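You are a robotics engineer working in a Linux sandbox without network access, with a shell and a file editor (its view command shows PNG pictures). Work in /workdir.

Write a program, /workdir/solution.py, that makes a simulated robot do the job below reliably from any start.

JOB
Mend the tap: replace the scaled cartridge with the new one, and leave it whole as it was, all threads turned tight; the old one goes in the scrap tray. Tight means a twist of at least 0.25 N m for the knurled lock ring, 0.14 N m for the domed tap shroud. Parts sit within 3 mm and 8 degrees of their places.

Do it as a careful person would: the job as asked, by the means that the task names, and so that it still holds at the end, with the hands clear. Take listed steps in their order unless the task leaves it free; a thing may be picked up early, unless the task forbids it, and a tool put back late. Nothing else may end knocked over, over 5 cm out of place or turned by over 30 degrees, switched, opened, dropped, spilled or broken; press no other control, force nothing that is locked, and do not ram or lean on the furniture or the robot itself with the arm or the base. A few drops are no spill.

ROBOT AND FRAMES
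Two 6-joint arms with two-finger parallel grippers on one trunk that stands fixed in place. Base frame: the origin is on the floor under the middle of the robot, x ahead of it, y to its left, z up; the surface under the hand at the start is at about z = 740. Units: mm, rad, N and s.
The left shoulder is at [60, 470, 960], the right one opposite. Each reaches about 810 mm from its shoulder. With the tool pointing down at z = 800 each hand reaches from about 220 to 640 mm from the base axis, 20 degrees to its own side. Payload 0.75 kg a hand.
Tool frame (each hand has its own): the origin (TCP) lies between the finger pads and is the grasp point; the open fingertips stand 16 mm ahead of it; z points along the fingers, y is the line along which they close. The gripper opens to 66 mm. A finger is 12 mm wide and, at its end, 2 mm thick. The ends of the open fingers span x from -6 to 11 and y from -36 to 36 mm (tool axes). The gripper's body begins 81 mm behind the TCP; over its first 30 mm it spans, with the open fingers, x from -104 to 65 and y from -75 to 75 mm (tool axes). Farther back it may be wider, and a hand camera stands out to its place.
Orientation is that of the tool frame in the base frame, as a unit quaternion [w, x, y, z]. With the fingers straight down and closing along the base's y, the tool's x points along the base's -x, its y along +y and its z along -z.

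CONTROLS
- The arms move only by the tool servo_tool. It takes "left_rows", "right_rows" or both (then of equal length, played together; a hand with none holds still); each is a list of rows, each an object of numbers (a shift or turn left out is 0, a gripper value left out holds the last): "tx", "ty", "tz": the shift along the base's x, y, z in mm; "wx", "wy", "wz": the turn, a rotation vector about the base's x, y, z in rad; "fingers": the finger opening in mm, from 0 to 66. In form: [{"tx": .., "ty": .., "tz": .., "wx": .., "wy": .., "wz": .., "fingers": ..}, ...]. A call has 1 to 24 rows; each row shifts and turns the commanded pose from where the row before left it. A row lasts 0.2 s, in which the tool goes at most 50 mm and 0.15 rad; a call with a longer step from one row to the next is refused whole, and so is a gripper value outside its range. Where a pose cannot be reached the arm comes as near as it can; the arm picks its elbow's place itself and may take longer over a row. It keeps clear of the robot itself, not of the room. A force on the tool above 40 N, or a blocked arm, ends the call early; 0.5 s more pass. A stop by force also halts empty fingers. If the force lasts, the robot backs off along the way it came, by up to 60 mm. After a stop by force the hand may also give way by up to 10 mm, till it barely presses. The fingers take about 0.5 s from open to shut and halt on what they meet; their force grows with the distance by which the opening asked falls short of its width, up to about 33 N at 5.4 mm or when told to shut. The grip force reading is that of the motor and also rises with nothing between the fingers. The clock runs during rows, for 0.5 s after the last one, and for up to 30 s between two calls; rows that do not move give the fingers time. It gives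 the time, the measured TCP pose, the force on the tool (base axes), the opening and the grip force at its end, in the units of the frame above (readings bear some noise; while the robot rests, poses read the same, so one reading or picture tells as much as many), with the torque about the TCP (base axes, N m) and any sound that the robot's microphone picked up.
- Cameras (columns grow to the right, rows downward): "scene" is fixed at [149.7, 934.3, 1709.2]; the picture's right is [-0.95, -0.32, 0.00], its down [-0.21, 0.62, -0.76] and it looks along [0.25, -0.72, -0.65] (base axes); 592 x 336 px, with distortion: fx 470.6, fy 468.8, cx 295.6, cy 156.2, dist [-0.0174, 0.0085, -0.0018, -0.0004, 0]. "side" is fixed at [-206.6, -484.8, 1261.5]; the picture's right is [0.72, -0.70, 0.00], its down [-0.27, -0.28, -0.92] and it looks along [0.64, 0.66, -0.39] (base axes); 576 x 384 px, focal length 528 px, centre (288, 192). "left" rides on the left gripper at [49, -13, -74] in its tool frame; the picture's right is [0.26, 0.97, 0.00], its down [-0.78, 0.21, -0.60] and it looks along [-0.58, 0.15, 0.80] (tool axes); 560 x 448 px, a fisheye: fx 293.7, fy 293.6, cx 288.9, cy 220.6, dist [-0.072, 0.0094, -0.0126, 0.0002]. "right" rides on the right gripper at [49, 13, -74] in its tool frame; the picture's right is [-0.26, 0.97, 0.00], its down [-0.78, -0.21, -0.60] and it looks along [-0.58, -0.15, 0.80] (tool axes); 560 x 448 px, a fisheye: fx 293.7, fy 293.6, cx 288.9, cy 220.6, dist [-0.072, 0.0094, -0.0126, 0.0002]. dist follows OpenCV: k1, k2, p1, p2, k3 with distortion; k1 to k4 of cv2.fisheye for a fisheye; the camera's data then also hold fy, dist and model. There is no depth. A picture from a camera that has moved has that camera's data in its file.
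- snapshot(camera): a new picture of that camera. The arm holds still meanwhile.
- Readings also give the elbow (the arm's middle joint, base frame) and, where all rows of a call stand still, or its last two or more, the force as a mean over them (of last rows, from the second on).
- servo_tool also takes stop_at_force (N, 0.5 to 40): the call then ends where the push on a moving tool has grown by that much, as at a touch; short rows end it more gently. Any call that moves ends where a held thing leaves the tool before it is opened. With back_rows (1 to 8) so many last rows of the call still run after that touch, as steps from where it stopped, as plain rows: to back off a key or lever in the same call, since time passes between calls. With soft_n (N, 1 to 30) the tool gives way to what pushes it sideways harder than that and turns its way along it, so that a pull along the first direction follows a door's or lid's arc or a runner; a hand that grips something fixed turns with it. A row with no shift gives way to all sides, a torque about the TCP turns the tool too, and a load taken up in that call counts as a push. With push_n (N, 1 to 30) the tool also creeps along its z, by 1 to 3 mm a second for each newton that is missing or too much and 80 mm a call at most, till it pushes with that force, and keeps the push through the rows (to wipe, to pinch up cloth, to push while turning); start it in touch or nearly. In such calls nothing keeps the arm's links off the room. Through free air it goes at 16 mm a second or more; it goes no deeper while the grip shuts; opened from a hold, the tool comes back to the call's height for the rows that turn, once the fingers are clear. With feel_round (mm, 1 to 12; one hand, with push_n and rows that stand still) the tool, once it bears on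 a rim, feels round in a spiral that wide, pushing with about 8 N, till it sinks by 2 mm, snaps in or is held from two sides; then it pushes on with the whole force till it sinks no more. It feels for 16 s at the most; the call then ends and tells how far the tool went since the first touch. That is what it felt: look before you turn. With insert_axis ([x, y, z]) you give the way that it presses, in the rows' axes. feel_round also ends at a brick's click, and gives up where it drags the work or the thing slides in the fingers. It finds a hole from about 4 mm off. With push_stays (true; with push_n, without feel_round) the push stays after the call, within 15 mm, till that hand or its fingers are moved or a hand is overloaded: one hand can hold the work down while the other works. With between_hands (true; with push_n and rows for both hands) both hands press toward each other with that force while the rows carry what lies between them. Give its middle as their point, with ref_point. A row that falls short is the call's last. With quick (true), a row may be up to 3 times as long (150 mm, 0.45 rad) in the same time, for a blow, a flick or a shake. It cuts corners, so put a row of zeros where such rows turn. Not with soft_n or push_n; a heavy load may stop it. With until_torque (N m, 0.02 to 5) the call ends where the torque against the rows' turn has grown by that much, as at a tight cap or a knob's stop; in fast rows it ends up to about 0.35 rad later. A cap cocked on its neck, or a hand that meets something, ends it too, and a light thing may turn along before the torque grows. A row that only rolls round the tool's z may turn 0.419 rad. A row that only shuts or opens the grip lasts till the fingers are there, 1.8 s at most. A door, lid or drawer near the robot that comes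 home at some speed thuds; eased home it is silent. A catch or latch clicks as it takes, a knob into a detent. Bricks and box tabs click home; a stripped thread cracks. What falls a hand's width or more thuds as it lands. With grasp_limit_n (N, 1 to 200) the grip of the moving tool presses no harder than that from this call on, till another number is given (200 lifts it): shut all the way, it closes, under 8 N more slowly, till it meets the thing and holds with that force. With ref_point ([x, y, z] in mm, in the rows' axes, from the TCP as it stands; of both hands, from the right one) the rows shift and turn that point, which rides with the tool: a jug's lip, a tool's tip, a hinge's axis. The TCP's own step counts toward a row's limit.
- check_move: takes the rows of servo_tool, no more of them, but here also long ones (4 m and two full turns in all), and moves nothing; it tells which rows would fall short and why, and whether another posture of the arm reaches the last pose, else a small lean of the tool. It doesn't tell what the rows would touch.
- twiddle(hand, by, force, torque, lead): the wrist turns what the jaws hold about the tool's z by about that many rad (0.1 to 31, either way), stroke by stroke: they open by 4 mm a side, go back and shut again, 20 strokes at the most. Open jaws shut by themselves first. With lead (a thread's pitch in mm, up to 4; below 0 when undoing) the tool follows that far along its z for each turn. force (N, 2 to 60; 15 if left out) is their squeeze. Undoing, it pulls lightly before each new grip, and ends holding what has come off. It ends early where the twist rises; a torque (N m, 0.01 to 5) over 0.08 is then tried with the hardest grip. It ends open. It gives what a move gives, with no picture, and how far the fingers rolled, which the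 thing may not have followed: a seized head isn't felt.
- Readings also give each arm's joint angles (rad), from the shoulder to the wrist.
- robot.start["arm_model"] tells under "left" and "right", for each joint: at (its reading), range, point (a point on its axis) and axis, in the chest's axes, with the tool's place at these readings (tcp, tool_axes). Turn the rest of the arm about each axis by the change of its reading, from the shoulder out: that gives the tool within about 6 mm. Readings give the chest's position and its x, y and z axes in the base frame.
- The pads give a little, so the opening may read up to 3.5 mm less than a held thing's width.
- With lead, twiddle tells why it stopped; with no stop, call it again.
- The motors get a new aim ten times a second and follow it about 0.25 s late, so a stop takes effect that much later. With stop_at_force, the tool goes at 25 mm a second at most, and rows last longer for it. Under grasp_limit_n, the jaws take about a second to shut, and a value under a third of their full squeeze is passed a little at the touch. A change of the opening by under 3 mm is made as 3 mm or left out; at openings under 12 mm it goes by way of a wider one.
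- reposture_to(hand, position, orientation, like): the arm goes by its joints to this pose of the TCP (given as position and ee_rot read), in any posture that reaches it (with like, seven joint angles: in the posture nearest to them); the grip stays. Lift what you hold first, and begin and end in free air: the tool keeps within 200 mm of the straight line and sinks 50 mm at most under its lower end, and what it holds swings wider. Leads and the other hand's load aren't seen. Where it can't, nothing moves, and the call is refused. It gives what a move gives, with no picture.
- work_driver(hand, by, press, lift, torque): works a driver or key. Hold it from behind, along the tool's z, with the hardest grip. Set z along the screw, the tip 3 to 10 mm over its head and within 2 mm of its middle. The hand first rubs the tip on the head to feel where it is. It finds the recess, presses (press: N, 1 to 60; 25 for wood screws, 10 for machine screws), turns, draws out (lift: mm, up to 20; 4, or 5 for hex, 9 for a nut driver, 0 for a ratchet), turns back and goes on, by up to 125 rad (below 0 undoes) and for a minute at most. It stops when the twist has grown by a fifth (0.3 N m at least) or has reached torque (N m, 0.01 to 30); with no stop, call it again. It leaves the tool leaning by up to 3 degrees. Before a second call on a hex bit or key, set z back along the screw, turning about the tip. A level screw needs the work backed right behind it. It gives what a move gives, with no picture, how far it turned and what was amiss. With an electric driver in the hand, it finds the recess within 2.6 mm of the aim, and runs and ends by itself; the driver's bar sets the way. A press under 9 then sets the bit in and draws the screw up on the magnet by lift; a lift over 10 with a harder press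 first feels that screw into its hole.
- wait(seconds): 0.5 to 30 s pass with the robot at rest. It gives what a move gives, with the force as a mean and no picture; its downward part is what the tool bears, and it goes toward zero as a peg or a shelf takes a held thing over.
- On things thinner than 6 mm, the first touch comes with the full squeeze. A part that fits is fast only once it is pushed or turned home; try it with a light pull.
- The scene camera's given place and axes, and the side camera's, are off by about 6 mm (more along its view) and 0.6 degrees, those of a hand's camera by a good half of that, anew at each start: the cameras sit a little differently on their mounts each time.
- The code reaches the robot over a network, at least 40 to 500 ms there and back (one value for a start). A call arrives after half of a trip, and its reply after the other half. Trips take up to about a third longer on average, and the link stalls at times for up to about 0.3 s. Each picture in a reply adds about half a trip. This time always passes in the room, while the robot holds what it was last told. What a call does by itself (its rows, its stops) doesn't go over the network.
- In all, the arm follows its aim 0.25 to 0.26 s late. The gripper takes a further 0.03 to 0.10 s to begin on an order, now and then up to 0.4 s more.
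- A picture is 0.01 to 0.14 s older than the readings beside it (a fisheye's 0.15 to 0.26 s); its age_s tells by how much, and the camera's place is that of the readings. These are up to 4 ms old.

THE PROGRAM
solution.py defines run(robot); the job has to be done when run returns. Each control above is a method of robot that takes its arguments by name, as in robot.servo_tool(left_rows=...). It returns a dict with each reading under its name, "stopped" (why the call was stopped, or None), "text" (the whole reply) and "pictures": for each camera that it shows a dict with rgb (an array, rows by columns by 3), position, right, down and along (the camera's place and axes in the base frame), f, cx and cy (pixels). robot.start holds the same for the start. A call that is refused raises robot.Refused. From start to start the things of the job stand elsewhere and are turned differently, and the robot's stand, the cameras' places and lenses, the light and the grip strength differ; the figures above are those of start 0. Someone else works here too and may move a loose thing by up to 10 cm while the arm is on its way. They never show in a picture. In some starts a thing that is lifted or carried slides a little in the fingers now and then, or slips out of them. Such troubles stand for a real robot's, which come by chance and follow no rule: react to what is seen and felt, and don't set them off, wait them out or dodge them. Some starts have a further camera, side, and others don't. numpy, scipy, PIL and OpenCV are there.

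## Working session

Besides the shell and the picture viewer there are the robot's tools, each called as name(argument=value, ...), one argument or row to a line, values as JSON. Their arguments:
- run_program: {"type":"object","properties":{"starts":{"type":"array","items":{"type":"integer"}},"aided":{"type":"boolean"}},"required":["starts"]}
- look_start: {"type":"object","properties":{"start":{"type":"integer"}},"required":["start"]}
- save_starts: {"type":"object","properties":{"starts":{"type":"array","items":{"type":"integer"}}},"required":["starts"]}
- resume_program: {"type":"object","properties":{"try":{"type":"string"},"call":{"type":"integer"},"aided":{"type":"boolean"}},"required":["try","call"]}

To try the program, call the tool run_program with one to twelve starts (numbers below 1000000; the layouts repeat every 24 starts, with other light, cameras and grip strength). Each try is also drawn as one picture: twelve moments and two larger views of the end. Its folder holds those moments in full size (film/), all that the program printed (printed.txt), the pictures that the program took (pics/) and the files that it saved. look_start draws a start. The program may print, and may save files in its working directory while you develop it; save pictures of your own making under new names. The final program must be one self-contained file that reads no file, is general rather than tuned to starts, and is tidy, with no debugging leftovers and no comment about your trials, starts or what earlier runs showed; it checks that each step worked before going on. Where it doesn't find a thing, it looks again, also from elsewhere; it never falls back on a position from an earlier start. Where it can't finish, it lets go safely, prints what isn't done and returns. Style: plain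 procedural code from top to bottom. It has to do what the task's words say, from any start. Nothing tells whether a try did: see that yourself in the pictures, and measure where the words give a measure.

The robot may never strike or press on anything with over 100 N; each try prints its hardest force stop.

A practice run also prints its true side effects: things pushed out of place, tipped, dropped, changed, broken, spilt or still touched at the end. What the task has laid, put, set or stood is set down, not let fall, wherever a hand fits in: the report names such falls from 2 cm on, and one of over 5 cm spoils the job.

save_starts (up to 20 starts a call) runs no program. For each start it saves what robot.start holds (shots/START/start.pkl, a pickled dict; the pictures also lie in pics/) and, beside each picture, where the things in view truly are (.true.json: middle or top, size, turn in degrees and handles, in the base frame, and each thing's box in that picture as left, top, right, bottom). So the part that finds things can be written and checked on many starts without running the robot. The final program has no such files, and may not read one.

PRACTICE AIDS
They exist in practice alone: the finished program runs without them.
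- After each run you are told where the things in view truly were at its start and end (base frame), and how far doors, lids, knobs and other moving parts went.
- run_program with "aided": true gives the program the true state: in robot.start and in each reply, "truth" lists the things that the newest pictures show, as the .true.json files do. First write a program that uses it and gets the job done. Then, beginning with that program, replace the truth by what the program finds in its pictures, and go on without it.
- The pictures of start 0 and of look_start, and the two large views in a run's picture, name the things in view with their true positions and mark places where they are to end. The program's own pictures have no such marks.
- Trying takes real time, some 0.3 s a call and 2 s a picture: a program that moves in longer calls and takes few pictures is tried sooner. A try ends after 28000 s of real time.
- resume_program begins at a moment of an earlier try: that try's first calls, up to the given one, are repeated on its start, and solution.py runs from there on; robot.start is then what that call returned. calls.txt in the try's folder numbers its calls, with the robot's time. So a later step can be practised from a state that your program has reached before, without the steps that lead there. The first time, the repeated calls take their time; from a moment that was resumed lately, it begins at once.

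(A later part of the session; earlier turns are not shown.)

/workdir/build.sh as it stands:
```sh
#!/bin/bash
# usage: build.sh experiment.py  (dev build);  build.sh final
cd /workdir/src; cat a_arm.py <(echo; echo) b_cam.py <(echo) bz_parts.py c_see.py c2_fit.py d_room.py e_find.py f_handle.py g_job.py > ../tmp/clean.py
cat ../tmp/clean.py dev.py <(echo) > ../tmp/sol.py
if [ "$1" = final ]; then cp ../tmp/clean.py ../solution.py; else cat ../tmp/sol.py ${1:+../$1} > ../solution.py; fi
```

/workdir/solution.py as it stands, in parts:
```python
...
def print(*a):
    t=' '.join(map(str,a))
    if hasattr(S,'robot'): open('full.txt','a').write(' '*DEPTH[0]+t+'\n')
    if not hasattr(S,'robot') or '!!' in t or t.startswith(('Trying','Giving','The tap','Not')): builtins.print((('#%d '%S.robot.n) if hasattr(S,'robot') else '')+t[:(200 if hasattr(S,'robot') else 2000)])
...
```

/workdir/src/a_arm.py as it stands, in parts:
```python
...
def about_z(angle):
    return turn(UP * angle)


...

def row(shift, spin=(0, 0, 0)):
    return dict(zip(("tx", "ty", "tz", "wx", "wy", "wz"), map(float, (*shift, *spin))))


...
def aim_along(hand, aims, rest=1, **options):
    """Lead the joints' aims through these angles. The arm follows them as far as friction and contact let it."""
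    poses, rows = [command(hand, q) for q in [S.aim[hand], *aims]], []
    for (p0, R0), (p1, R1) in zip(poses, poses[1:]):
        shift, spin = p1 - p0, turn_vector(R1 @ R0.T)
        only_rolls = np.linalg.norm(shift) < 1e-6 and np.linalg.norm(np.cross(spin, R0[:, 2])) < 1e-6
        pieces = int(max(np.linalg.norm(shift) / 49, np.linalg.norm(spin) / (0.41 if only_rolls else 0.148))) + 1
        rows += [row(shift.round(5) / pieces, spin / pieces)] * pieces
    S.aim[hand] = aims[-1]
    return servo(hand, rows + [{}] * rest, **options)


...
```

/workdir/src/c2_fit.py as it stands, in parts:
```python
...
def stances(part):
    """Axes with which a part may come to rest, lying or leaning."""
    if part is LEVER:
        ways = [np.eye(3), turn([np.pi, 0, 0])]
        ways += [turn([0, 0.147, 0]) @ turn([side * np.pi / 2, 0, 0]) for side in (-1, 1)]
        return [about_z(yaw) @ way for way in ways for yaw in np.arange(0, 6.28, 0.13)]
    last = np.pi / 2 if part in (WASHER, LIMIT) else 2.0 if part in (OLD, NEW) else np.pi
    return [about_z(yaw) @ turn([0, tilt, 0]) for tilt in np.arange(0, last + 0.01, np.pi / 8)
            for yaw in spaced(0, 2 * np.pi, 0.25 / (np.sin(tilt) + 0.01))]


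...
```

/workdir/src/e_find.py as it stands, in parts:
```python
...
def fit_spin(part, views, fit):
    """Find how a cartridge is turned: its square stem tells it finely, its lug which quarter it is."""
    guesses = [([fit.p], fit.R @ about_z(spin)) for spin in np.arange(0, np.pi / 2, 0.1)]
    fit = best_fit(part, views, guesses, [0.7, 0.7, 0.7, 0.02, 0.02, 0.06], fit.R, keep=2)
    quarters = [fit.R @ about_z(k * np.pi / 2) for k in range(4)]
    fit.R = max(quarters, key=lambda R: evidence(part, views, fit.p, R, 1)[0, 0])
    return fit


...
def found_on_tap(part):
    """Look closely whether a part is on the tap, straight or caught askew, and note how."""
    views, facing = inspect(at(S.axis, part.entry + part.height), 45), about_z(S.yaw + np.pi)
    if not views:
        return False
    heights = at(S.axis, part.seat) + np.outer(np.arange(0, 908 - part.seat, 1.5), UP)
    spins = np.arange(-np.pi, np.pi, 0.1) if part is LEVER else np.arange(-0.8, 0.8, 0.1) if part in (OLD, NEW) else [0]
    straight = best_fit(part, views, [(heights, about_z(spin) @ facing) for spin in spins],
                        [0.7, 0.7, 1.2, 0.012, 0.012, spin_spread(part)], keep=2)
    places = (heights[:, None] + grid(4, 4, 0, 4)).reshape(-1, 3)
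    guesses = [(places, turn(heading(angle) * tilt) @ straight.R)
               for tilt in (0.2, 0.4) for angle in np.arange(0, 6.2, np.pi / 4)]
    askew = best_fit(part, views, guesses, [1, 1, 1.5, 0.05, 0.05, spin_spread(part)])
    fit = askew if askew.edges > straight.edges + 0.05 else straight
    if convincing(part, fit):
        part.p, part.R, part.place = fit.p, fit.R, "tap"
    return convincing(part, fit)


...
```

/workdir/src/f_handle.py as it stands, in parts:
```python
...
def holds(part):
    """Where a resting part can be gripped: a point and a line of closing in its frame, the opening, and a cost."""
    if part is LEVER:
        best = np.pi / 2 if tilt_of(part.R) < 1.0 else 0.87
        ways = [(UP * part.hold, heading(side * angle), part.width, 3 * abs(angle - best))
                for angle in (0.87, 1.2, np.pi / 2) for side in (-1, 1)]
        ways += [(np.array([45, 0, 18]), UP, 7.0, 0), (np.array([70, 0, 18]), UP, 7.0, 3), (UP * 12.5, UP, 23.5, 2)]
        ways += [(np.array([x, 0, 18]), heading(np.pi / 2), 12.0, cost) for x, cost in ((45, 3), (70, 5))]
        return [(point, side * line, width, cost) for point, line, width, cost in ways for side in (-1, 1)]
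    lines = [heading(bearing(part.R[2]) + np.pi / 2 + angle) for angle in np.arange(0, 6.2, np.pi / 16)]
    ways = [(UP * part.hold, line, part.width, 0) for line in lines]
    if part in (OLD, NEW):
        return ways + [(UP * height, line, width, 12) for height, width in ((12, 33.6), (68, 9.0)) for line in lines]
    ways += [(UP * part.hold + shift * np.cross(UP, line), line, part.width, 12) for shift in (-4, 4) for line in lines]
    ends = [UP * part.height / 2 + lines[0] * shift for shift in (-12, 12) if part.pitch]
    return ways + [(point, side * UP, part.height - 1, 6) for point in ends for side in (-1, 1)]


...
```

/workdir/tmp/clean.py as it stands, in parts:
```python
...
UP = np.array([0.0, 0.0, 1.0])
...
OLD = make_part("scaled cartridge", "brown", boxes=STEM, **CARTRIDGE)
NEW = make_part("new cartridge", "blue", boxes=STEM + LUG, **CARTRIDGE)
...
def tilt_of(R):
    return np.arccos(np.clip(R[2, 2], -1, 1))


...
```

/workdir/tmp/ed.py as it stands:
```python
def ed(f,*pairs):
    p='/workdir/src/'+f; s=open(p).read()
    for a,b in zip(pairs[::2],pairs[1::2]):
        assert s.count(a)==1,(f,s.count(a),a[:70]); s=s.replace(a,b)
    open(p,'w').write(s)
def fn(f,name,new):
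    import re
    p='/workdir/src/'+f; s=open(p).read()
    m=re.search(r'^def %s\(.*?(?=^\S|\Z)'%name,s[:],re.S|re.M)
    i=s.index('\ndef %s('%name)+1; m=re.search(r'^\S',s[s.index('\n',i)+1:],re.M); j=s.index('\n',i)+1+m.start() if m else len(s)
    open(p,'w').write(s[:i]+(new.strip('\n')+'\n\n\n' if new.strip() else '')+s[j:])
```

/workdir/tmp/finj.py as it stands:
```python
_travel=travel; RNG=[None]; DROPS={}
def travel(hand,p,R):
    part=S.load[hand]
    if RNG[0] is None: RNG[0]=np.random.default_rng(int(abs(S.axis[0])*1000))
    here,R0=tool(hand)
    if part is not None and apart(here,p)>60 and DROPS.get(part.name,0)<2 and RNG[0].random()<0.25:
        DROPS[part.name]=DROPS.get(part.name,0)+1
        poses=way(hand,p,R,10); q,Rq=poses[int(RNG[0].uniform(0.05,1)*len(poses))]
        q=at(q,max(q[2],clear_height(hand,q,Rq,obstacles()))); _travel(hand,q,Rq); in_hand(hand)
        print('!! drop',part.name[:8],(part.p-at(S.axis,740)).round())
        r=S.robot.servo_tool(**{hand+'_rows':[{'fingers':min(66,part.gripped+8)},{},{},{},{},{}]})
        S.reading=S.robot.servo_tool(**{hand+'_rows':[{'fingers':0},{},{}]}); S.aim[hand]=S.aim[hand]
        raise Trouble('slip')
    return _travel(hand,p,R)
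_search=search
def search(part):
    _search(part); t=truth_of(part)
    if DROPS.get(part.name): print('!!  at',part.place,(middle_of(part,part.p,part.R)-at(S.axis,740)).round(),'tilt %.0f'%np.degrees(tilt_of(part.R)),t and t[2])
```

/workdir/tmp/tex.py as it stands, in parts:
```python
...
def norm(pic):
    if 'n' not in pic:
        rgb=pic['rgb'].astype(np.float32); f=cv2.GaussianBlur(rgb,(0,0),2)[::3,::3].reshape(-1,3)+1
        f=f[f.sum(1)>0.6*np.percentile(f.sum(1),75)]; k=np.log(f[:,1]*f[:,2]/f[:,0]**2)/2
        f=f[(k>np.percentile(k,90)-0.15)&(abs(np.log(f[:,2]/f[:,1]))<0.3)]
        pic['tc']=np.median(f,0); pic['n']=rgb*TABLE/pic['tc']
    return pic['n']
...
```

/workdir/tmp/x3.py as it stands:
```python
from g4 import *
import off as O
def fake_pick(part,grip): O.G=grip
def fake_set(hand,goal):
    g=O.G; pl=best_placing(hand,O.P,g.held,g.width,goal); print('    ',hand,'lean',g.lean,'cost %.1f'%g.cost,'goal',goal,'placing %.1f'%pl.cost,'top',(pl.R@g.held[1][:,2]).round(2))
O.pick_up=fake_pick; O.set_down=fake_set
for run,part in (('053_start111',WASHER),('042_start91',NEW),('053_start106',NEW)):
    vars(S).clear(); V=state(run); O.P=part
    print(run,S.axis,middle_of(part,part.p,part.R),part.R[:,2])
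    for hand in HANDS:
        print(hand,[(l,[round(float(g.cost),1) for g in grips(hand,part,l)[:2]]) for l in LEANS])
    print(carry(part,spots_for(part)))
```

```bash
cd /workdir/tmp && cat > e_6.py <<'EOF'
from ed import *
ed('f_handle.py','''    ways = [(UP * part.hold, line, part.width, 0) for line in lines]
    if part in (OLD, NEW):
        return ways + [(UP * height, line, width, 12) for height, width in ((12, 33.6), (68, 9.0)) for line in lines]
    ways += [(UP * part.hold + shift * np.cross(UP, line), line, part.width, 12) for shift in (-4, 4) for line in lines]
''','''    if part in (OLD, NEW):
        neck, body, stem = (part.hold + 4 * np.sin(tilt_of(part.R)), part.width, 0), (12, 33.6, 12), (68, 9.0, 12)
        return [(UP * height, line, width, cost) for height, width, cost in (neck, body, stem) for line in lines]
    ways = [(UP * part.hold + shift * np.cross(UP, line), line, part.width, 3 * abs(shift))
            for shift in (0, -4, 4) for line in lines]
''')
EOF
python e_6.py; cd ..; ./build.sh tmp/finj.py; awk 'length>120' tmp/clean.py; cd tmp; timeout 300 python -u x3.py | grep -v '^left\|^right'
```

```text
053_start111 [464.63 128.95] [572.4  238.46 743.  ] [0. 0. 1.]
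False
042_start91 [470.12 133.74] [429.98 -56.48 756.89] [-0.98 -0.21 -0.  ]
     left lean 0.7 cost 16.5 goal [340. 400. 740.] placing 0.9 top [-0.  0.  1.]
True
053_start106 [467.34 127.32] [625.15 312.25 756.05] [ 1.   -0.03 -0.04]
     left lean 0.2 cost 15.9 goal [490. 290. 740.] placing 10.6 top [-0.22 -0.97 -0.  ]
True
```

run_program(
  starts=[112,113,114,115,116,117,118,119],
  aided=true,
)

```text
start 112: the program ran to its end; ended at 2044 s after 1038 calls; force stops 0; side effects: none; picture: runs/056_start112/film.png
truly, at the start (base frame, mm): new cartridge middle [412.0, 273.0, 779.0], turned -67.0 degrees; domed tap shroud middle [470.0, 135.0, 864.0], turned -90.0 degrees; tap lever middle [434.0, 135.0, 902.0], turned -90.0 degrees; scrap tray top [475.0, -140.0, 744.0], turned -90.0 degrees; scrap tray middle [475.0, -140.0, 751.0], turned -90.0 degrees
truly, at the end (base frame, mm): new cartridge middle [468.0, 135.0, 865.0], turned -91.0 degrees; domed tap shroud middle [470.0, 135.0, 864.0], turned 178.0 degrees; tap lever middle [434.0, 134.0, 902.0], turned -88.0 degrees; scaled cartridge middle [474.0, -140.0, 783.0], turned -170.0 degrees; scrap tray top [475.0, -140.0, 744.0], turned -90.0 degrees; scrap tray middle [475.0, -140.0, 751.0], turned -90.0 degrees
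#150 !! drop hot limi [ -3.  33. 192.]
#152 Trying again: slip.
#212 !!  at table [-13. 160.   4.] tilt 0 0
#456 Trying again: the part slipped out of the fingers.
#492 !!  at table [-124.   58.   20.] tilt 90 90
#526 !!  at table [-134.   71.    3.] tilt 0 0
#590 !! drop lock rin [-36. 157. 102.]
#592 Trying again: slip.
#628 !!  at table [-36. 152.  19.] tilt 12 12
#936 Trying again: the part slipped out of the fingers.
#1027 The tap is mended.

start 113: the program ran to its end; ended at 2554 s after 1507 calls; force stops 0; side effects: tap cartridge old was dropped, not set down; picture: runs/056_start113/film.png
truly, at the start (base frame, mm): new cartridge middle [421.0, 263.0, 779.0], turned -107.0 degrees; domed tap shroud middle [520.0, 135.0, 864.0], turned -90.0 degrees; tap lever middle [484.0, 135.0, 902.0], turned -90.0 degrees; scrap tray top [525.0, -140.0, 744.0], turned -90.0 degrees; scrap tray middle [525.0, -140.0, 751.0], turned -90.0 degrees
truly, at the end (base frame, mm): new cartridge middle [519.0, 135.0, 865.0], turned -90.0 degrees; domed tap shroud middle [520.0, 135.0, 864.0], turned 169.0 degrees; tap lever middle [484.0, 136.0, 902.0], turned -92.0 degrees; scaled cartridge middle [494.0, -118.0, 783.0], turned -164.0 degrees; scrap tray top [525.0, -140.0, 744.0], turned -90.0 degrees; scrap tray middle [525.0, -140.0, 751.0], turned -90.0 degrees
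#163 !! drop hot limi [-42.  20. 173.]
#165 Trying again: slip.
#211 !!  at table [-88.  12.   4.] tilt 0 0
#376 !! drop scaled c [ -26. -254.  102.]
#378 Trying again: slip.
#441 !!  at table [ -26. -255.   43.] tilt 0 0
#547 !! drop thrust w [-17.  71. 129.]
#549 Trying again: slip.
#585 !!  at table [ -3. 204.   3.] tilt 0 180
#604 !! drop thrust w [  2.  52. 177.]
#606 Trying again: slip.
#642 !!  at table [ 14. 120.   3.] tilt 0 180
#703 Trying again: the thrust washer has turned in the fingers.
#732 !!  at table [-54. 165.   3.] tilt 0 180
#796 !! drop lock rin [-15.   7. 188.]
#798 Trying again: slip.
#812 !!  at tap [ -4.   8. 148.] tilt 36 37
#856 !! drop lock rin [-26.  76. 113.]
#858 Trying again: slip.
#894 !!  at table [-25. 155.  14.] tilt 179 0
#928 !!  at table [-50. 162.  24.] tilt 90 90
#1084 !! drop hot limi [-48.   8. 169.]
#1086 Trying again: slip.
#1158 !!  at table [-44. -34.  32.] tilt 0 0
#1403 !! drop lever [-12.  70. 151.]
#1405 Trying again: slip.
#1441 !!  at table [-135.  250.   12.] tilt 0 0
#1496 The tap is mended.

start 114: the program ran to its end; ended at 2287 s after 1164 calls; force stops 0; side effects: none; picture: runs/056_start114/film.png
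truly, at the start (base frame, mm): new cartridge middle [309.0, 92.0, 779.0], turned 177.0 degrees; domed tap shroud middle [470.0, 135.0, 864.0], turned -90.0 degrees; tap lever middle [434.0, 135.0, 902.0], turned -90.0 degrees; scrap tray top [508.0, -77.0, 744.0], turned 150.0 degrees; scrap tray middle [508.0, -77.0, 751.0], turned 150.0 degrees
truly, at the end (base frame, mm): new cartridge middle [469.0, 135.0, 865.0], turned -90.0 degrees; domed tap shroud middle [470.0, 135.0, 864.0], turned 176.0 degrees; tap lever middle [434.0, 135.0, 902.0], turned -91.0 degrees; scaled cartridge middle [504.0, -79.0, 783.0], turned 21.0 degrees; scrap tray top [509.0, -78.0, 744.0], turned 150.0 degrees; scrap tray middle [509.0, -78.0, 751.0], turned 150.0 degrees
#64 !! drop lever [-20. 377. 103.]
#66 Trying again: slip.
#102 !!  at table [-86. 374.  12.] tilt 0 0
#184 !! drop hot limi [  3.  70. 144.]
#186 Trying again: slip.
#222 !!  at table [  2. 124.  17.] tilt 88 88
#334 !! drop scaled c [-17. -19. 141.]
#336 Trying again: slip.
#382 !!  at table [ -31. -118.   17.] tilt 90 90
#429 !!  at table [  38. -212.   43.] tilt 0 0
#579 !! drop lock rin [ -9.  46. 183.]
#581 Trying again: slip.
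#627 !!  at table [-19. 286.  15.] tilt 178 1
#670 !!  at table [-61. 227.  24.] tilt 91 1
#706 !!  at table [-56. 252.  25.] tilt 90 1
#740 !!  at table [-56. 254.  14.] tilt 0 1
#867 Trying again: the hot limit ring is not where it was.
#915 !!  at table [ 47. 278.   4.] tilt 0 None
#1153 The tap is mended.

start 115: the program ran to its end; ended at 3353 s after 1553 calls; force stops 1, the hardest at 40 N; side effects: none; picture: runs/056_start115/film.png
truly, at the start (base frame, mm): new cartridge middle [593.0, -58.0, 779.0], turned 33.0 degrees; domed tap shroud middle [470.0, 135.0, 864.0], turned -90.0 degrees; tap lever middle [434.0, 135.0, 902.0], turned -90.0 degrees; scrap tray top [475.0, -140.0, 744.0], turned -90.0 degrees; scrap tray middle [475.0, -140.0, 751.0], turned -90.0 degrees
truly, at the end (base frame, mm): new cartridge middle [468.0, 135.0, 865.0], turned -90.0 degrees; domed tap shroud middle [470.0, 135.0, 864.0], turned 117.0 degrees; tap lever middle [434.0, 134.0, 902.0], turned -89.0 degrees; scaled cartridge middle [471.0, -139.0, 783.0], turned -171.0 degrees; scrap tray top [475.0, -140.0, 744.0], turned -90.0 degrees; scrap tray middle [475.0, -140.0, 751.0], turned -90.0 degrees
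#66 !! drop lever [-21. 391. 100.]
#68 Trying again: slip.
#104 !!  at table [-77. 433.  12.] tilt 0 0
#534 !! drop lock rin [-118.  227.   98.]
#536 Trying again: slip.
#572 !!  at table [-128.  233.   14.] tilt 0 0
#586 !! drop lock rin [-22.  35. 188.]
#588 Trying again: slip.
#635 !!  at table [-215.  205.   14.] tilt 180 180
#670 !!  at table [-129.  253.   23.] tilt 90 90
#702 !!  at table [-137.  257.   14.] tilt 0 0
#857 Trying again: the shroud is not where it was.
#889 !! drop shroud [-37.  78. 112.]
#891 Trying again: slip.
#927 !!  at table [-49. 233.  28.] tilt 89 90
#1083 Trying again: the part slipped out of the fingers.
#1119 !!  at table [ 60. 514.  12.] tilt 178 180
#1156 !!  at table [-19. 382.  12.] tilt 178 180
#1192 !!  at table [-32. 418.  20.] tilt 90 90
#1232 !!  at table [ -2. 413.  12.] tilt 0 0
#1248 !! drop lever [  0. 295. 103.]
#1250 Trying again: slip.
#1286 !!  at table [ 92. 265.  12.] tilt 178 180
#1321 !!  at table [-18. 426.  12.] tilt 178 180
#1355 !!  at table [ -9. 432.  20.] tilt 91 90
#1368 Trying again: the part slipped out of the fingers.
#1404 !!  at table [ 35. 470.  12.] tilt 178 180
#1448 !!  at table [-40. 426.  20.] tilt 90 90
#1481 !!  at table [ -5. 415.  12.] tilt 0 0
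#1542 The tap is mended.

start 116: the program ran to its end; ended at 1690 s after 929 calls; force stops 0; side effects: none; picture: runs/056_start116/film.png
truly, at the start (base frame, mm): new cartridge middle [317.0, 177.0, 779.0], turned 2.0 degrees; domed tap shroud middle [470.0, 135.0, 864.0], turned -90.0 degrees; tap lever middle [434.0, 135.0, 902.0], turned -90.0 degrees; scrap tray top [475.0, -140.0, 744.0], turned -90.0 degrees; scrap tray middle [475.0, -140.0, 751.0], turned -90.0 degrees; tap leaflet middle [675.0, 57.0, 873.0], turned -90.0 degrees
truly, at the end (base frame, mm): new cartridge middle [468.0, 135.0, 865.0], turned -90.0 degrees; domed tap shroud middle [470.0, 135.0, 864.0], turned 94.0 degrees; tap lever middle [434.0, 135.0, 902.0], turned -90.0 degrees; scaled cartridge middle [475.0, -138.0, 783.0], turned -175.0 degrees; scrap tray top [475.0, -140.0, 744.0], turned -90.0 degrees; scrap tray middle [475.0, -140.0, 751.0], turned -90.0 degrees
#72 !! drop lever [-10. 160. 122.]
#74 Trying again: slip.
#110 !!  at table [-29. 145.  12.] tilt 0 0
#150 Trying again: the part slipped out of the fingers.
#371 !! drop scaled c [ -82. -179.  103.]
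#373 Trying again: slip.
#413 !!  at table [ -83. -183.   39.] tilt 0 0
#918 The tap is mended.

start 117: the program ran to its end; ended at 1962 s after 1030 calls; force stops 1, the hardest at 40 N; side effects: none; picture: runs/056_start117/film.png
truly, at the start (base frame, mm): new cartridge middle [449.0, 12.0, 779.0], turned 132.0 degrees; domed tap shroud middle [470.0, 135.0, 864.0], turned -90.0 degrees; tap lever middle [434.0, 135.0, 902.0], turned -90.0 degrees; scrap tray top [475.0, -140.0, 744.0], turned -90.0 degrees; scrap tray middle [475.0, -140.0, 751.0], turned -90.0 degrees
truly, at the end (base frame, mm): new cartridge middle [468.0, 135.0, 865.0], turned -90.0 degrees; domed tap shroud middle [470.0, 135.0, 864.0], turned -180.0 degrees; tap lever middle [434.0, 135.0, 902.0], turned -90.0 degrees; scaled cartridge middle [475.0, -137.0, 783.0], turned 13.0 degrees; scrap tray top [475.0, -140.0, 744.0], turned -90.0 degrees; scrap tray middle [475.0, -140.0, 751.0], turned -90.0 degrees
#238 !! drop thrust w [-64. 124. 106.]
#240 Trying again: slip.
#276 !!  at table [-63. 123.   3.] tilt 0 0
#291 !! drop scaled c [-71. -79. 103.]
#293 Trying again: slip.
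#329 !!  at table [ -81. -144.   17.] tilt 90 90
#372 !!  at table [   9. -270.   43.] tilt 0 0
#451 !! drop new cart [-29. -30. 144.]
#453 Trying again: slip.
#499 !!  at table [-145. -166.   17.] tilt 91 90
#509 !!  at table [-145. -166.   17.] tilt 91 90
#548 !!  at table [-123. -145.   39.] tilt 0 0
#558 !!  at table [-122. -145.   39.] tilt 0 0
#1019 The tap is mended.

start 118: the program ran to its end; ended at 1471 s after 727 calls; force stops 0; side effects: none; picture: runs/056_start118/film.png
truly, at the start (base frame, mm): new cartridge middle [366.0, 121.0, 779.0], turned 140.0 degrees; domed tap shroud middle [520.0, 135.0, 864.0], turned -90.0 degrees; tap lever middle [484.0, 135.0, 902.0], turned -90.0 degrees; scrap tray top [529.0, -31.0, 744.0], turned -70.0 degrees; scrap tray middle [529.0, -31.0, 751.0], turned -70.0 degrees
truly, at the end (base frame, mm): new cartridge middle [648.0, 57.0, 759.0], turned -4.0 degrees; thrust washer middle [464.0, 376.0, 743.0], turned -104.0 degrees; domed tap shroud middle [385.0, 304.0, 764.0], turned -14.0 degrees; tap lever middle [415.0, 556.0, 752.0], turned -76.0 degrees; scaled cartridge middle [529.0, -40.0, 783.0], turned 118.0 degrees; scrap tray top [529.0, -31.0, 744.0], turned -70.0 degrees
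#328 !! drop scaled c [ -71. -156.  102.]
#330 Trying again: slip.
#371 !!  at table [-128. -160.   17.] tilt 91 90
#437 !! drop new cart [ -8.   1. 143.]
#439 Trying again: slip.
#486 !!  at table [128. -79.  17.] tilt 90 90
#498 !!  at table [127. -79.  17.] tilt 90 90
#498 Trying again: no hand can take hold of the new cartridge.
#512 !!  at table [128. -79.  17.] tilt 91 90
#524 !!  at table [128. -79.  17.] tilt 90 90
#524 Trying again: no hand can take hold of the new cartridge.
#539 !!  at table [128. -79.  17.] tilt 90 90
#551 !!  at table [128. -79.  17.] tilt 90 90
#551 Trying again: no hand can take hold of the new cartridge.
#567 !!  at table [127. -79.  17.] tilt 90 90
#579 !!  at table [128. -79.  17.] tilt 90 90
#579 Trying again: no hand can take hold of the new cartridge.
#594 !!  at table [128. -79.  17.] tilt 90 90
#606 !!  at table [127. -79.  17.] tilt 90 90
#606 Trying again: no hand can take hold of the new cartridge.
#621 !!  at table [128. -79.  17.] tilt 90 90
#633 !!  at table [128. -79.  17.] tilt 90 90
#633 Trying again: no hand can take hold of the new cartridge.
#649 !!  at table [128. -79.  17.] tilt 90 90
#660 !!  at table [128. -79.  17.] tilt 91 90
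#660 Trying again: no hand can take hold of the new cartridge.
#676 !!  at table [128. -79.  17.] tilt 90 90
#688 !!  at table [128. -79.  17.] tilt 91 90
#688 Trying again: no hand can take hold of the new cartridge.
#704 !!  at table [127. -79.  17.] tilt 90 90
#716 !!  at table [128. -79.  17.] tilt 90 90
#716 Trying again: no hand can take hold of the new cartridge.
#716 Giving up: no hand can take hold of the new cartridge.
#727 Not done: put on the new cartridge.
#727 Not done: put on the thrust washer.
#727 Not done: put on the lock ring.
#727 Not done: put on the hot limit ring.
#727 Not done: put on the shroud.
#727 Not done: put on the lever.

start 119: the program ran to its end; ended at 2235 s after 1159 calls; force stops 0; side effects: none; picture: runs/056_start119/film.png
truly, at the start (base frame, mm): new cartridge middle [453.0, 169.0, 779.0], turned 123.0 degrees; domed tap shroud middle [470.0, 85.0, 864.0], turned -90.0 degrees; tap lever middle [434.0, 85.0, 902.0], turned -90.0 degrees; scrap tray top [526.0, -96.0, 744.0], turned -7.0 degrees; scrap tray middle [526.0, -96.0, 751.0], turned -7.0 degrees
truly, at the end (base frame, mm): new cartridge middle [469.0, 85.0, 865.0], turned -90.0 degrees; domed tap shroud middle [470.0, 85.0, 864.0], turned 170.0 degrees; tap lever middle [434.0, 85.0, 902.0], turned -89.0 degrees; scaled cartridge middle [520.0, -95.0, 783.0], turned -111.0 degrees; scrap tray top [526.0, -96.0, 744.0], turned -7.0 degrees; scrap tray middle [526.0, -96.0, 751.0], turned -7.0 degrees
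#72 !! drop lever [-14. 396. 100.]
#74 Trying again: slip.
#110 !!  at table [-51. 364.  12.] tilt 178 180
#189 !! drop hot limi [-35.  47. 159.]
#191 Trying again: slip.
#243 !!  at table [-32.  46.  32.] tilt 0 0
#358 !! drop scaled c [-97. -67. 103.]
#360 Trying again: slip.
#399 !!  at table [ -63. -124.   17.] tilt 89 90
#533 !! drop thrust w [-29.  32. 186.]
#535 Trying again: slip.
#582 !!  at table [-24. 138.   3.] tilt 0 0
#966 !!  at table [  5. 490.  21.] tilt 91 90
#1004 !!  at table [  7. 483.  12.] tilt 0 0
#1021 !! drop lever [  1. 104. 144.]
#1023 Trying again: slip.
#1059 !!  at table [ 19. 121.  12.] tilt 0 0
#1148 The tap is mended.
```

```bash
cd /workdir
./build.sh final; cp solution.py tmp/final_v2.py; wc -l solution.py; awk 'length>120' solution.py; python - <<'EOF'
import ast,re,collections
src=open('/workdir/solution.py').read(); t=ast.parse(src)
names=collections.Counter(n.id for n in ast.walk(t) if isinstance(n,ast.Name) and isinstance(n.ctx,ast.Load))
defs=[n.name for n in t.body if isinstance(n,(ast.FunctionDef,ast.ClassDef))]
defs+=[x.id for n in t.body if isinstance(n,ast.Assign) for tt in n.targets for x in ast.walk(tt) if isinstance(x,ast.Name)]
defs+=[a.asname or a.name for n in t.body if isinstance(n,(ast.Import,ast.ImportFrom)) for a in n.names]
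print('unused',[d for d in defs if not names[d]]); print('twice',[d for d,c in collections.Counter(defs).items() if c>1])
for f in ast.walk(t):
    if isinstance(f,ast.FunctionDef):
        st={n.id for n in ast.walk(f) if isinstance(n,ast.Name) and isinstance(n.ctx,ast.Store)}|{a.arg for a in f.args.args}
        ld={n.id for n in ast.walk(f) if isinstance(n,ast.Name) and isinstance(n.ctx,ast.Load)}
        if st-ld-{'_'}: print(f.name,'unused locals',st-ld-{'_'})
        if st&set(defs): print(f.name,'shadows',st&set(defs))
attrs=collections.Counter(re.findall(r'\bS\.(\w+)',src)); print({a:c for a,c in attrs.items() if c<3})
print(re.findall(r'open\(|truth|pickle',src))
EOF
grep -n "def see_tray" -B22 -A3 solution.py | head -5; grep -h "Trying again" runs/056_*/full.txt | sed 's/^ *//' | sort | uniq -c
```

```text
1780 solution.py
unused ['run']
twice []
row shadows {'spin'}
aim_along shadows {'spin'}
stances shadows {'way'}
fit_spin shadows {'spin'}
found_on_tap shadows {'spin'}
{}
[]
1488-        unscrew(part)
1489-    else:
1490-        R = about_z(wrap(bearing(part.R[:, 0]), np.pi) if part is LEVER else S.yaw) @ DOWN
1491-        reach_onto_tap(part, R)
1492-        grip_on_tap(part, R)
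      9 Trying again: no hand can take hold of the new cartridge.
     31 Trying again: slip.
      1 Trying again: the hot limit ring is not where it was.
      5 Trying again: the part slipped out of the fingers.
      1 Trying again: the shroud is not where it was.
      1 Trying again: the thrust washer has turned in the fingers.
```

View /workdir/runs/056_start118/film.png

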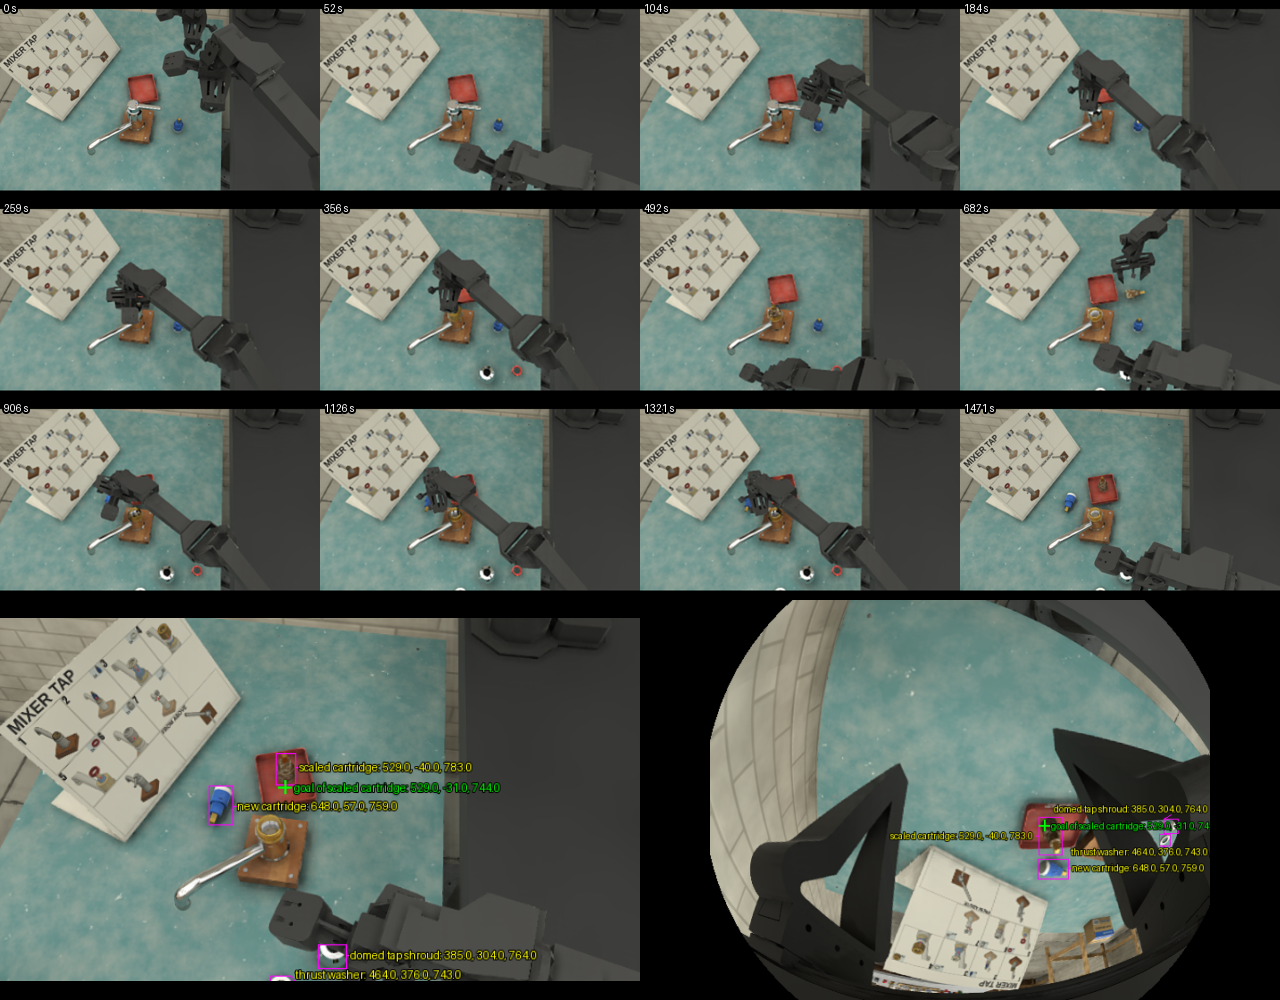

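```bash
cd /workdir/tmp && cat > e_7.py <<'EOF'
from ed import *
ed('a_arm.py','''def row(shift, spin=(0, 0, 0)):
    return dict(zip(("tx", "ty", "tz", "wx", "wy", "wz"), map(float, (*shift, *spin))))''','''def row(shift, twist):
    return dict(zip(("tx", "ty", "tz", "wx", "wy", "wz"), map(float, (*shift, *twist))))''',
'shift, spin = p1 - p0','shift, twist = p1 - p0','np.cross(spin, R0[:, 2])','np.cross(twist, R0[:, 2])','np.linalg.norm(spin) /','np.linalg.norm(twist) /','pieces, spin / pieces','pieces, twist / pieces')
ed('c2_fit.py','''[about_z(yaw) @ way for way in ways for''','''[about_z(yaw) @ axes for axes in ways for''')
ed('e_find.py','fit.R @ about_z(spin)) for spin in np.arange','fit.R @ about_z(angle)) for angle in np.arange','about_z(spin) @ facing) for spin in spins','about_z(angle) @ facing) for angle in spins')
EOF
python e_7.py; cd ..; ./build.sh final; grep -n "row(" solution.py; awk 'length>120' solution.py; python -c "import solution"; diff solution.py tmp/final_v2.py; cp solution.py tmp/final_v2.py; rm -rf __pycache__; grep -n '#' solution.py | grep -v -- '-----' | cut -c1-150
```

```text
190:def row(shift, twist):
207:        rows += [row(shift.round(5) / pieces, twist / pieces)] * pieces
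190,191c190,191
< def row(shift, twist):
<     return dict(zip(("tx", "ty", "tz", "wx", "wy", "wz"), map(float, (*shift, *twist))))
---
> def row(shift, spin=(0, 0, 0)):
>     return dict(zip(("tx", "ty", "tz", "wx", "wy", "wz"), map(float, (*shift, *spin))))
204,207c204,207
<         shift, twist = p1 - p0, turn_vector(R1 @ R0.T)
<         only_rolls = np.linalg.norm(shift) < 1e-6 and np.linalg.norm(np.cross(twist, R0[:, 2])) < 1e-6
<         pieces = int(max(np.linalg.norm(shift) / 49, np.linalg.norm(twist) / (0.41 if only_rolls else 0.148))) + 1
<         rows += [row(shift.round(5) / pieces, twist / pieces)] * pieces
---
>         shift, spin = p1 - p0, turn_vector(R1 @ R0.T)
>         only_rolls = np.linalg.norm(shift) < 1e-6 and np.linalg.norm(np.cross(spin, R0[:, 2])) < 1e-6
>         pieces = int(max(np.linalg.norm(shift) / 49, np.linalg.norm(spin) / (0.41 if only_rolls else 0.148))) + 1
>         rows += [row(shift.round(5) / pieces, spin / pieces)] * pieces
870c870
<         return [about_z(yaw) @ axes for axes in ways for yaw in np.arange(0, 6.28, 0.13)]
---
>         return [about_z(yaw) @ way for way in ways for yaw in np.arange(0, 6.28, 0.13)]
1083c1083
<     guesses = [([fit.p], fit.R @ about_z(angle)) for angle in np.arange(0, np.pi / 2, 0.1)]
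---
>     guesses = [([fit.p], fit.R @ about_z(spin)) for spin in np.arange(0, np.pi / 2, 0.1)]
1124c1124
<     straight = best_fit(part, views, [(heights, about_z(angle) @ facing) for angle in spins],
---
>     straight = best_fit(part, views, [(heights, about_z(spin) @ facing) for spin in spins],
24:DEAD_BAND = np.array([5.5, 15.0, 9.0, 1.5, 2.0, 5.0]) / 1000   # friction holds a joint this far from its aim
25:GIVE = np.array([0, 1 / 265, 1 / 227, 0, 0, 0]) / 1000         # how far shoulder and elbow yield to a N mm
26:TIP = 16.0                                                     # fingertips ahead of the TCP
27:PAD_X = 3.0                                                    # middle of the pads, along the tool's x
29:REACH = 597.0                                                  # from shoulder to wrist, with the elbow still bent
31:S = SimpleNamespace()   # all that is known in this run
316:CHART_ORIGIN = np.array([160, -380])     # the chart of the table's pattern has one pixel a mm
605:STACK = [WASHER, LOCK, LIMIT, SHROUD, LEVER]      # what sits on the cartridge, from the bottom up
885:SPOUT = 0.87          # the spout's bearing in the tap's frame
889:MAP_CENTRE, MAP_HALF, MAP_GRAIN = np.array([450, 120]), 760, 4      # a plan of the whole table
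923:    posts += [(150, y, 32, 842, 778) for y in range(-600, 601, 20)]      # the trunk overhangs the table
1042:LOOKOUTS = {          # x, y and roll of the hand for pictures that cover the table
1139:    shares = [abs(share - median_filter(share, (1, 75))) for share in shares]      # less the floor along the table
1375:        cv2.circle(S.chart[1], np.int32(goal[:2] - CHART_ORIGIN)[::-1], 20, 0, -1)     # no longer bare table
1418:STROKE = 2.4          # the wrist rolls this far to either side when it turns a thread
1419:TIGHT = {LOCK.name: 0.42, SHROUD.name: 0.32}     # N m beyond the wrist's own friction
```

run_program(
  starts=[1016,1017,1018,1019,1020,1021,1022,1023],
  aided=false,
)

```text
start 1016: the program ran to its end; ended at 1409 s after 831 calls; force stops 0; side effects: none; picture: runs/057_start1016/film.png
truly, at the start (base frame, mm): new cartridge middle [367.0, 128.0, 779.0], turned -164.0 degrees; domed tap shroud middle [470.0, 135.0, 864.0], turned -90.0 degrees; tap lever middle [434.0, 135.0, 902.0], turned -90.0 degrees; scrap tray top [426.0, -50.0, 744.0], turned -122.0 degrees; scrap tray middle [426.0, -50.0, 751.0], turned -122.0 degrees; tap leaflet middle [676.0, -66.0, 873.0], turned -99.0 degrees
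truly, at the end (base frame, mm): new cartridge middle [469.0, 135.0, 865.0], turned -90.0 degrees; domed tap shroud middle [470.0, 135.0, 864.0], turned 165.0 degrees; tap lever middle [434.0, 135.0, 902.0], turned -90.0 degrees; scaled cartridge middle [427.0, -49.0, 783.0], turned -151.0 degrees; scrap tray top [426.0, -50.0, 744.0], turned -122.0 degrees; scrap tray middle [426.0, -50.0, 751.0], turned -122.0 degrees
The tap is mended.

start 1017: the program ran to its end; ended at 2079 s after 1019 calls; force stops 1, the hardest at 40 N; side effects: none; picture: runs/057_start1017/film.png
truly, at the start (base frame, mm): new cartridge middle [396.0, -23.0, 779.0], turned 143.0 degrees; domed tap shroud middle [470.0, 135.0, 864.0], turned -90.0 degrees; tap lever middle [434.0, 135.0, 902.0], turned -90.0 degrees; scrap tray top [475.0, -140.0, 744.0], turned -90.0 degrees; scrap tray middle [475.0, -140.0, 751.0], turned -90.0 degrees
truly, at the end (base frame, mm): new cartridge middle [468.0, 135.0, 865.0], turned -89.0 degrees; domed tap shroud middle [470.0, 135.0, 864.0], turned -180.0 degrees; tap lever middle [434.0, 134.0, 902.0], turned -89.0 degrees; scaled cartridge middle [477.0, -138.0, 783.0], turned -174.0 degrees; scrap tray top [475.0, -140.0, 744.0], turned -90.0 degrees; scrap tray middle [475.0, -140.0, 751.0], turned -90.0 degrees
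Trying again: the part slipped out of the fingers.
Trying again: the part slipped out of the fingers.
The tap is mended.

start 1018: the program ran to its end; ended at 1550 s after 796 calls; force stops 0; side effects: none; picture: runs/057_start1018/film.png
truly, at the start (base frame, mm): new cartridge middle [472.0, -16.0, 779.0], turned 69.0 degrees; domed tap shroud middle [470.0, 135.0, 864.0], turned -90.0 degrees; tap lever middle [434.0, 135.0, 902.0], turned -90.0 degrees; scrap tray top [475.0, -140.0, 744.0], turned -90.0 degrees; scrap tray middle [475.0, -140.0, 751.0], turned -90.0 degrees
truly, at the end (base frame, mm): new cartridge middle [468.0, 135.0, 865.0], turned -86.0 degrees; domed tap shroud middle [470.0, 135.0, 864.0], turned -174.0 degrees; tap lever middle [434.0, 136.0, 902.0], turned -91.0 degrees; scaled cartridge middle [474.0, -142.0, 783.0], turned -161.0 degrees; scrap tray top [475.0, -140.0, 744.0], turned -90.0 degrees; scrap tray middle [475.0, -140.0, 751.0], turned -90.0 degrees
The tap is mended.

start 1019: the program ran to its end; ended at 1667 s after 896 calls; force stops 0; side effects: none; picture: runs/057_start1019/film.png
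truly, at the start (base frame, mm): new cartridge middle [325.0, 108.0, 779.0], turned -164.0 degrees; domed tap shroud middle [470.0, 135.0, 864.0], turned -90.0 degrees; tap lever middle [434.0, 135.0, 902.0], turned -90.0 degrees; scrap tray top [475.0, -140.0, 744.0], turned -90.0 degrees; scrap tray middle [475.0, -140.0, 751.0], turned -90.0 degrees
truly, at the end (base frame, mm): new cartridge middle [468.0, 135.0, 865.0], turned -90.0 degrees; domed tap shroud middle [470.0, 135.0, 864.0], turned 167.0 degrees; tap lever middle [434.0, 135.0, 902.0], turned -90.0 degrees; scaled cartridge middle [474.0, -139.0, 783.0], turned -162.0 degrees; scrap tray top [475.0, -140.0, 744.0], turned -90.0 degrees; scrap tray middle [475.0, -140.0, 751.0], turned -90.0 degrees
Trying again: the lock ring is not where it was.
Trying again: the hot limit ring has turned in the fingers.
The tap is mended.

start 1020: the program ran to its end; ended at 1362 s after 772 calls; force stops 0; side effects: none; picture: runs/057_start1020/film.png
truly, at the start (base frame, mm): new cartridge middle [328.0, 108.0, 779.0], turned -165.0 degrees; domed tap shroud middle [470.0, 135.0, 864.0], turned -90.0 degrees; tap lever middle [434.0, 135.0, 902.0], turned -90.0 degrees; scrap tray top [475.0, -140.0, 744.0], turned -90.0 degrees; scrap tray middle [475.0, -140.0, 751.0], turned -90.0 degrees
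truly, at the end (base frame, mm): new cartridge middle [469.0, 135.0, 865.0], turned -90.0 degrees; domed tap shroud middle [470.0, 135.0, 864.0], turned 178.0 degrees; tap lever middle [434.0, 134.0, 902.0], turned -89.0 degrees; scaled cartridge middle [473.0, -139.0, 783.0], turned -172.0 degrees; scrap tray top [475.0, -140.0, 744.0], turned -90.0 degrees; scrap tray middle [475.0, -140.0, 751.0], turned -90.0 degrees
The tap is mended.

start 1021: the program ran to its end; ended at 1893 s after 915 calls; force stops 0; side effects: none; picture: runs/057_start1021/film.png
truly, at the start (base frame, mm): new cartridge middle [528.0, 14.0, 779.0], turned 98.0 degrees; domed tap shroud middle [470.0, 135.0, 864.0], turned -90.0 degrees; tap lever middle [434.0, 135.0, 902.0], turned -90.0 degrees; scrap tray top [475.0, -140.0, 744.0], turned -90.0 degrees; scrap tray middle [475.0, -140.0, 751.0], turned -90.0 degrees
truly, at the end (base frame, mm): domed tap shroud middle [470.0, 135.0, 864.0], turned 179.0 degrees; tap lever middle [434.0, 135.0, 902.0], turned -90.0 degrees; scaled cartridge middle [478.0, -133.0, 783.0], turned -170.0 degrees; scrap tray top [475.0, -140.0, 744.0], turned -90.0 degrees; scrap tray middle [475.0, -140.0, 751.0], turned -90.0 degrees
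Trying again: the hot limit ring is not where it was.
The tap is mended.

start 1022: the program ran to its end; ended at 2010 s after 1057 calls; force stops 1, the hardest at 40 N; side effects: none; picture: runs/057_start1022/film.png
truly, at the start (base frame, mm): new cartridge middle [448.0, 37.0, 779.0], turned -10.0 degrees; domed tap shroud middle [520.0, 135.0, 864.0], turned -90.0 degrees; tap lever middle [484.0, 135.0, 902.0], turned -90.0 degrees; scrap tray top [525.0, -140.0, 744.0], turned -90.0 degrees; scrap tray middle [525.0, -140.0, 751.0], turned -90.0 degrees
truly, at the end (base frame, mm): new cartridge middle [518.0, 135.0, 865.0], turned -90.0 degrees; domed tap shroud middle [520.0, 135.0, 864.0], turned -73.0 degrees; tap lever middle [484.0, 135.0, 902.0], turned -91.0 degrees; scaled cartridge middle [525.0, -135.0, 783.0], turned -173.0 degrees; scrap tray top [525.0, -140.0, 744.0], turned -90.0 degrees; scrap tray middle [525.0, -140.0, 751.0], turned -90.0 degrees
Trying again: the hot limit ring did not sit right.
Trying again: the hot limit ring has turned in the fingers.
The tap is mended.

start 1023: the program ran to its end; ended at 1452 s after 818 calls; force stops 1, the hardest at 40 N; side effects: none; picture: runs/057_start1023/film.png
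truly, at the start (base frame, mm): new cartridge middle [512.0, 13.0, 779.0], turned 159.0 degrees; domed tap shroud middle [470.0, 135.0, 864.0], turned -90.0 degrees; tap lever middle [434.0, 135.0, 902.0], turned -90.0 degrees; scrap tray top [475.0, -140.0, 744.0], turned -90.0 degrees; scrap tray middle [475.0, -140.0, 751.0], turned -90.0 degrees; tap leaflet middle [701.0, -60.0, 873.0], turned -98.0 degrees
truly, at the end (base frame, mm): new cartridge middle [468.0, 135.0, 865.0], turned -87.0 degrees; domed tap shroud middle [470.0, 135.0, 864.0], turned -180.0 degrees; tap lever middle [434.0, 135.0, 902.0], turned -90.0 degrees; scaled cartridge middle [477.0, -139.0, 783.0], turned -162.0 degrees; scrap tray top [475.0, -140.0, 744.0], turned -90.0 degrees; scrap tray middle [475.0, -140.0, 751.0], turned -90.0 degrees
The tap is mended.
```

```bash
cd /workdir; cmp solution.py tmp/final_v2.py && echo same; ls runs/057_start1021 runs/057_start1021/film; ls runs/057_start1021/pics | tail -8; cat tmp/sheet.py
```

```text
same
runs/057_start1021:
calls.txt
film
film.png
pics
printed.txt
solution.py

runs/057_start1021/film:
00_0s.png
01_59s.png
02_118s.png
03_203s.png
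04_324s.png
05_455s.png
06_697s.png
07_909s.png
08_1117s.png
09_1386s.png
10_1619s.png
11_1893s.png
938_left.json
938_left.png
960_left.json
960_left.png
963_left.json
963_left.png
966_left.json
966_left.png
import glob,json,cv2,sys,numpy as np
from PIL import Image
def sheet(run,a,b,out,w=7,size=(224,179)):
    num=lambda f:int(f.split('/')[-1].split('_')[0])
    fs=sorted((f for f in glob.glob('/workdir/runs/%s/pics/*.png'%run) if ('left' in f or 'right' in f) and a<=num(f)<=b),key=num)
    ims=[]
    for f in fs:
        im=np.array(Image.open(f).convert('RGB'))[20:340,80:480]; im=cv2.resize(im,size,interpolation=cv2.INTER_AREA)
        cv2.putText(im,f.split('/')[-1][:6],(3,14),cv2.FONT_HERSHEY_SIMPLEX,0.45,(255,255,0),1); ims.append(im)
    ims+=[ims[0]*0]*(-len(ims)%w)
    Image.fromarray(np.vstack([np.hstack(ims[i:i+w]) for i in range(0,len(ims),w)])).save(out)
if __name__=='__main__': sheet(sys.argv[1],int(sys.argv[2]),int(sys.argv[3]),'/workdir/tmp/'+sys.argv[4])
```

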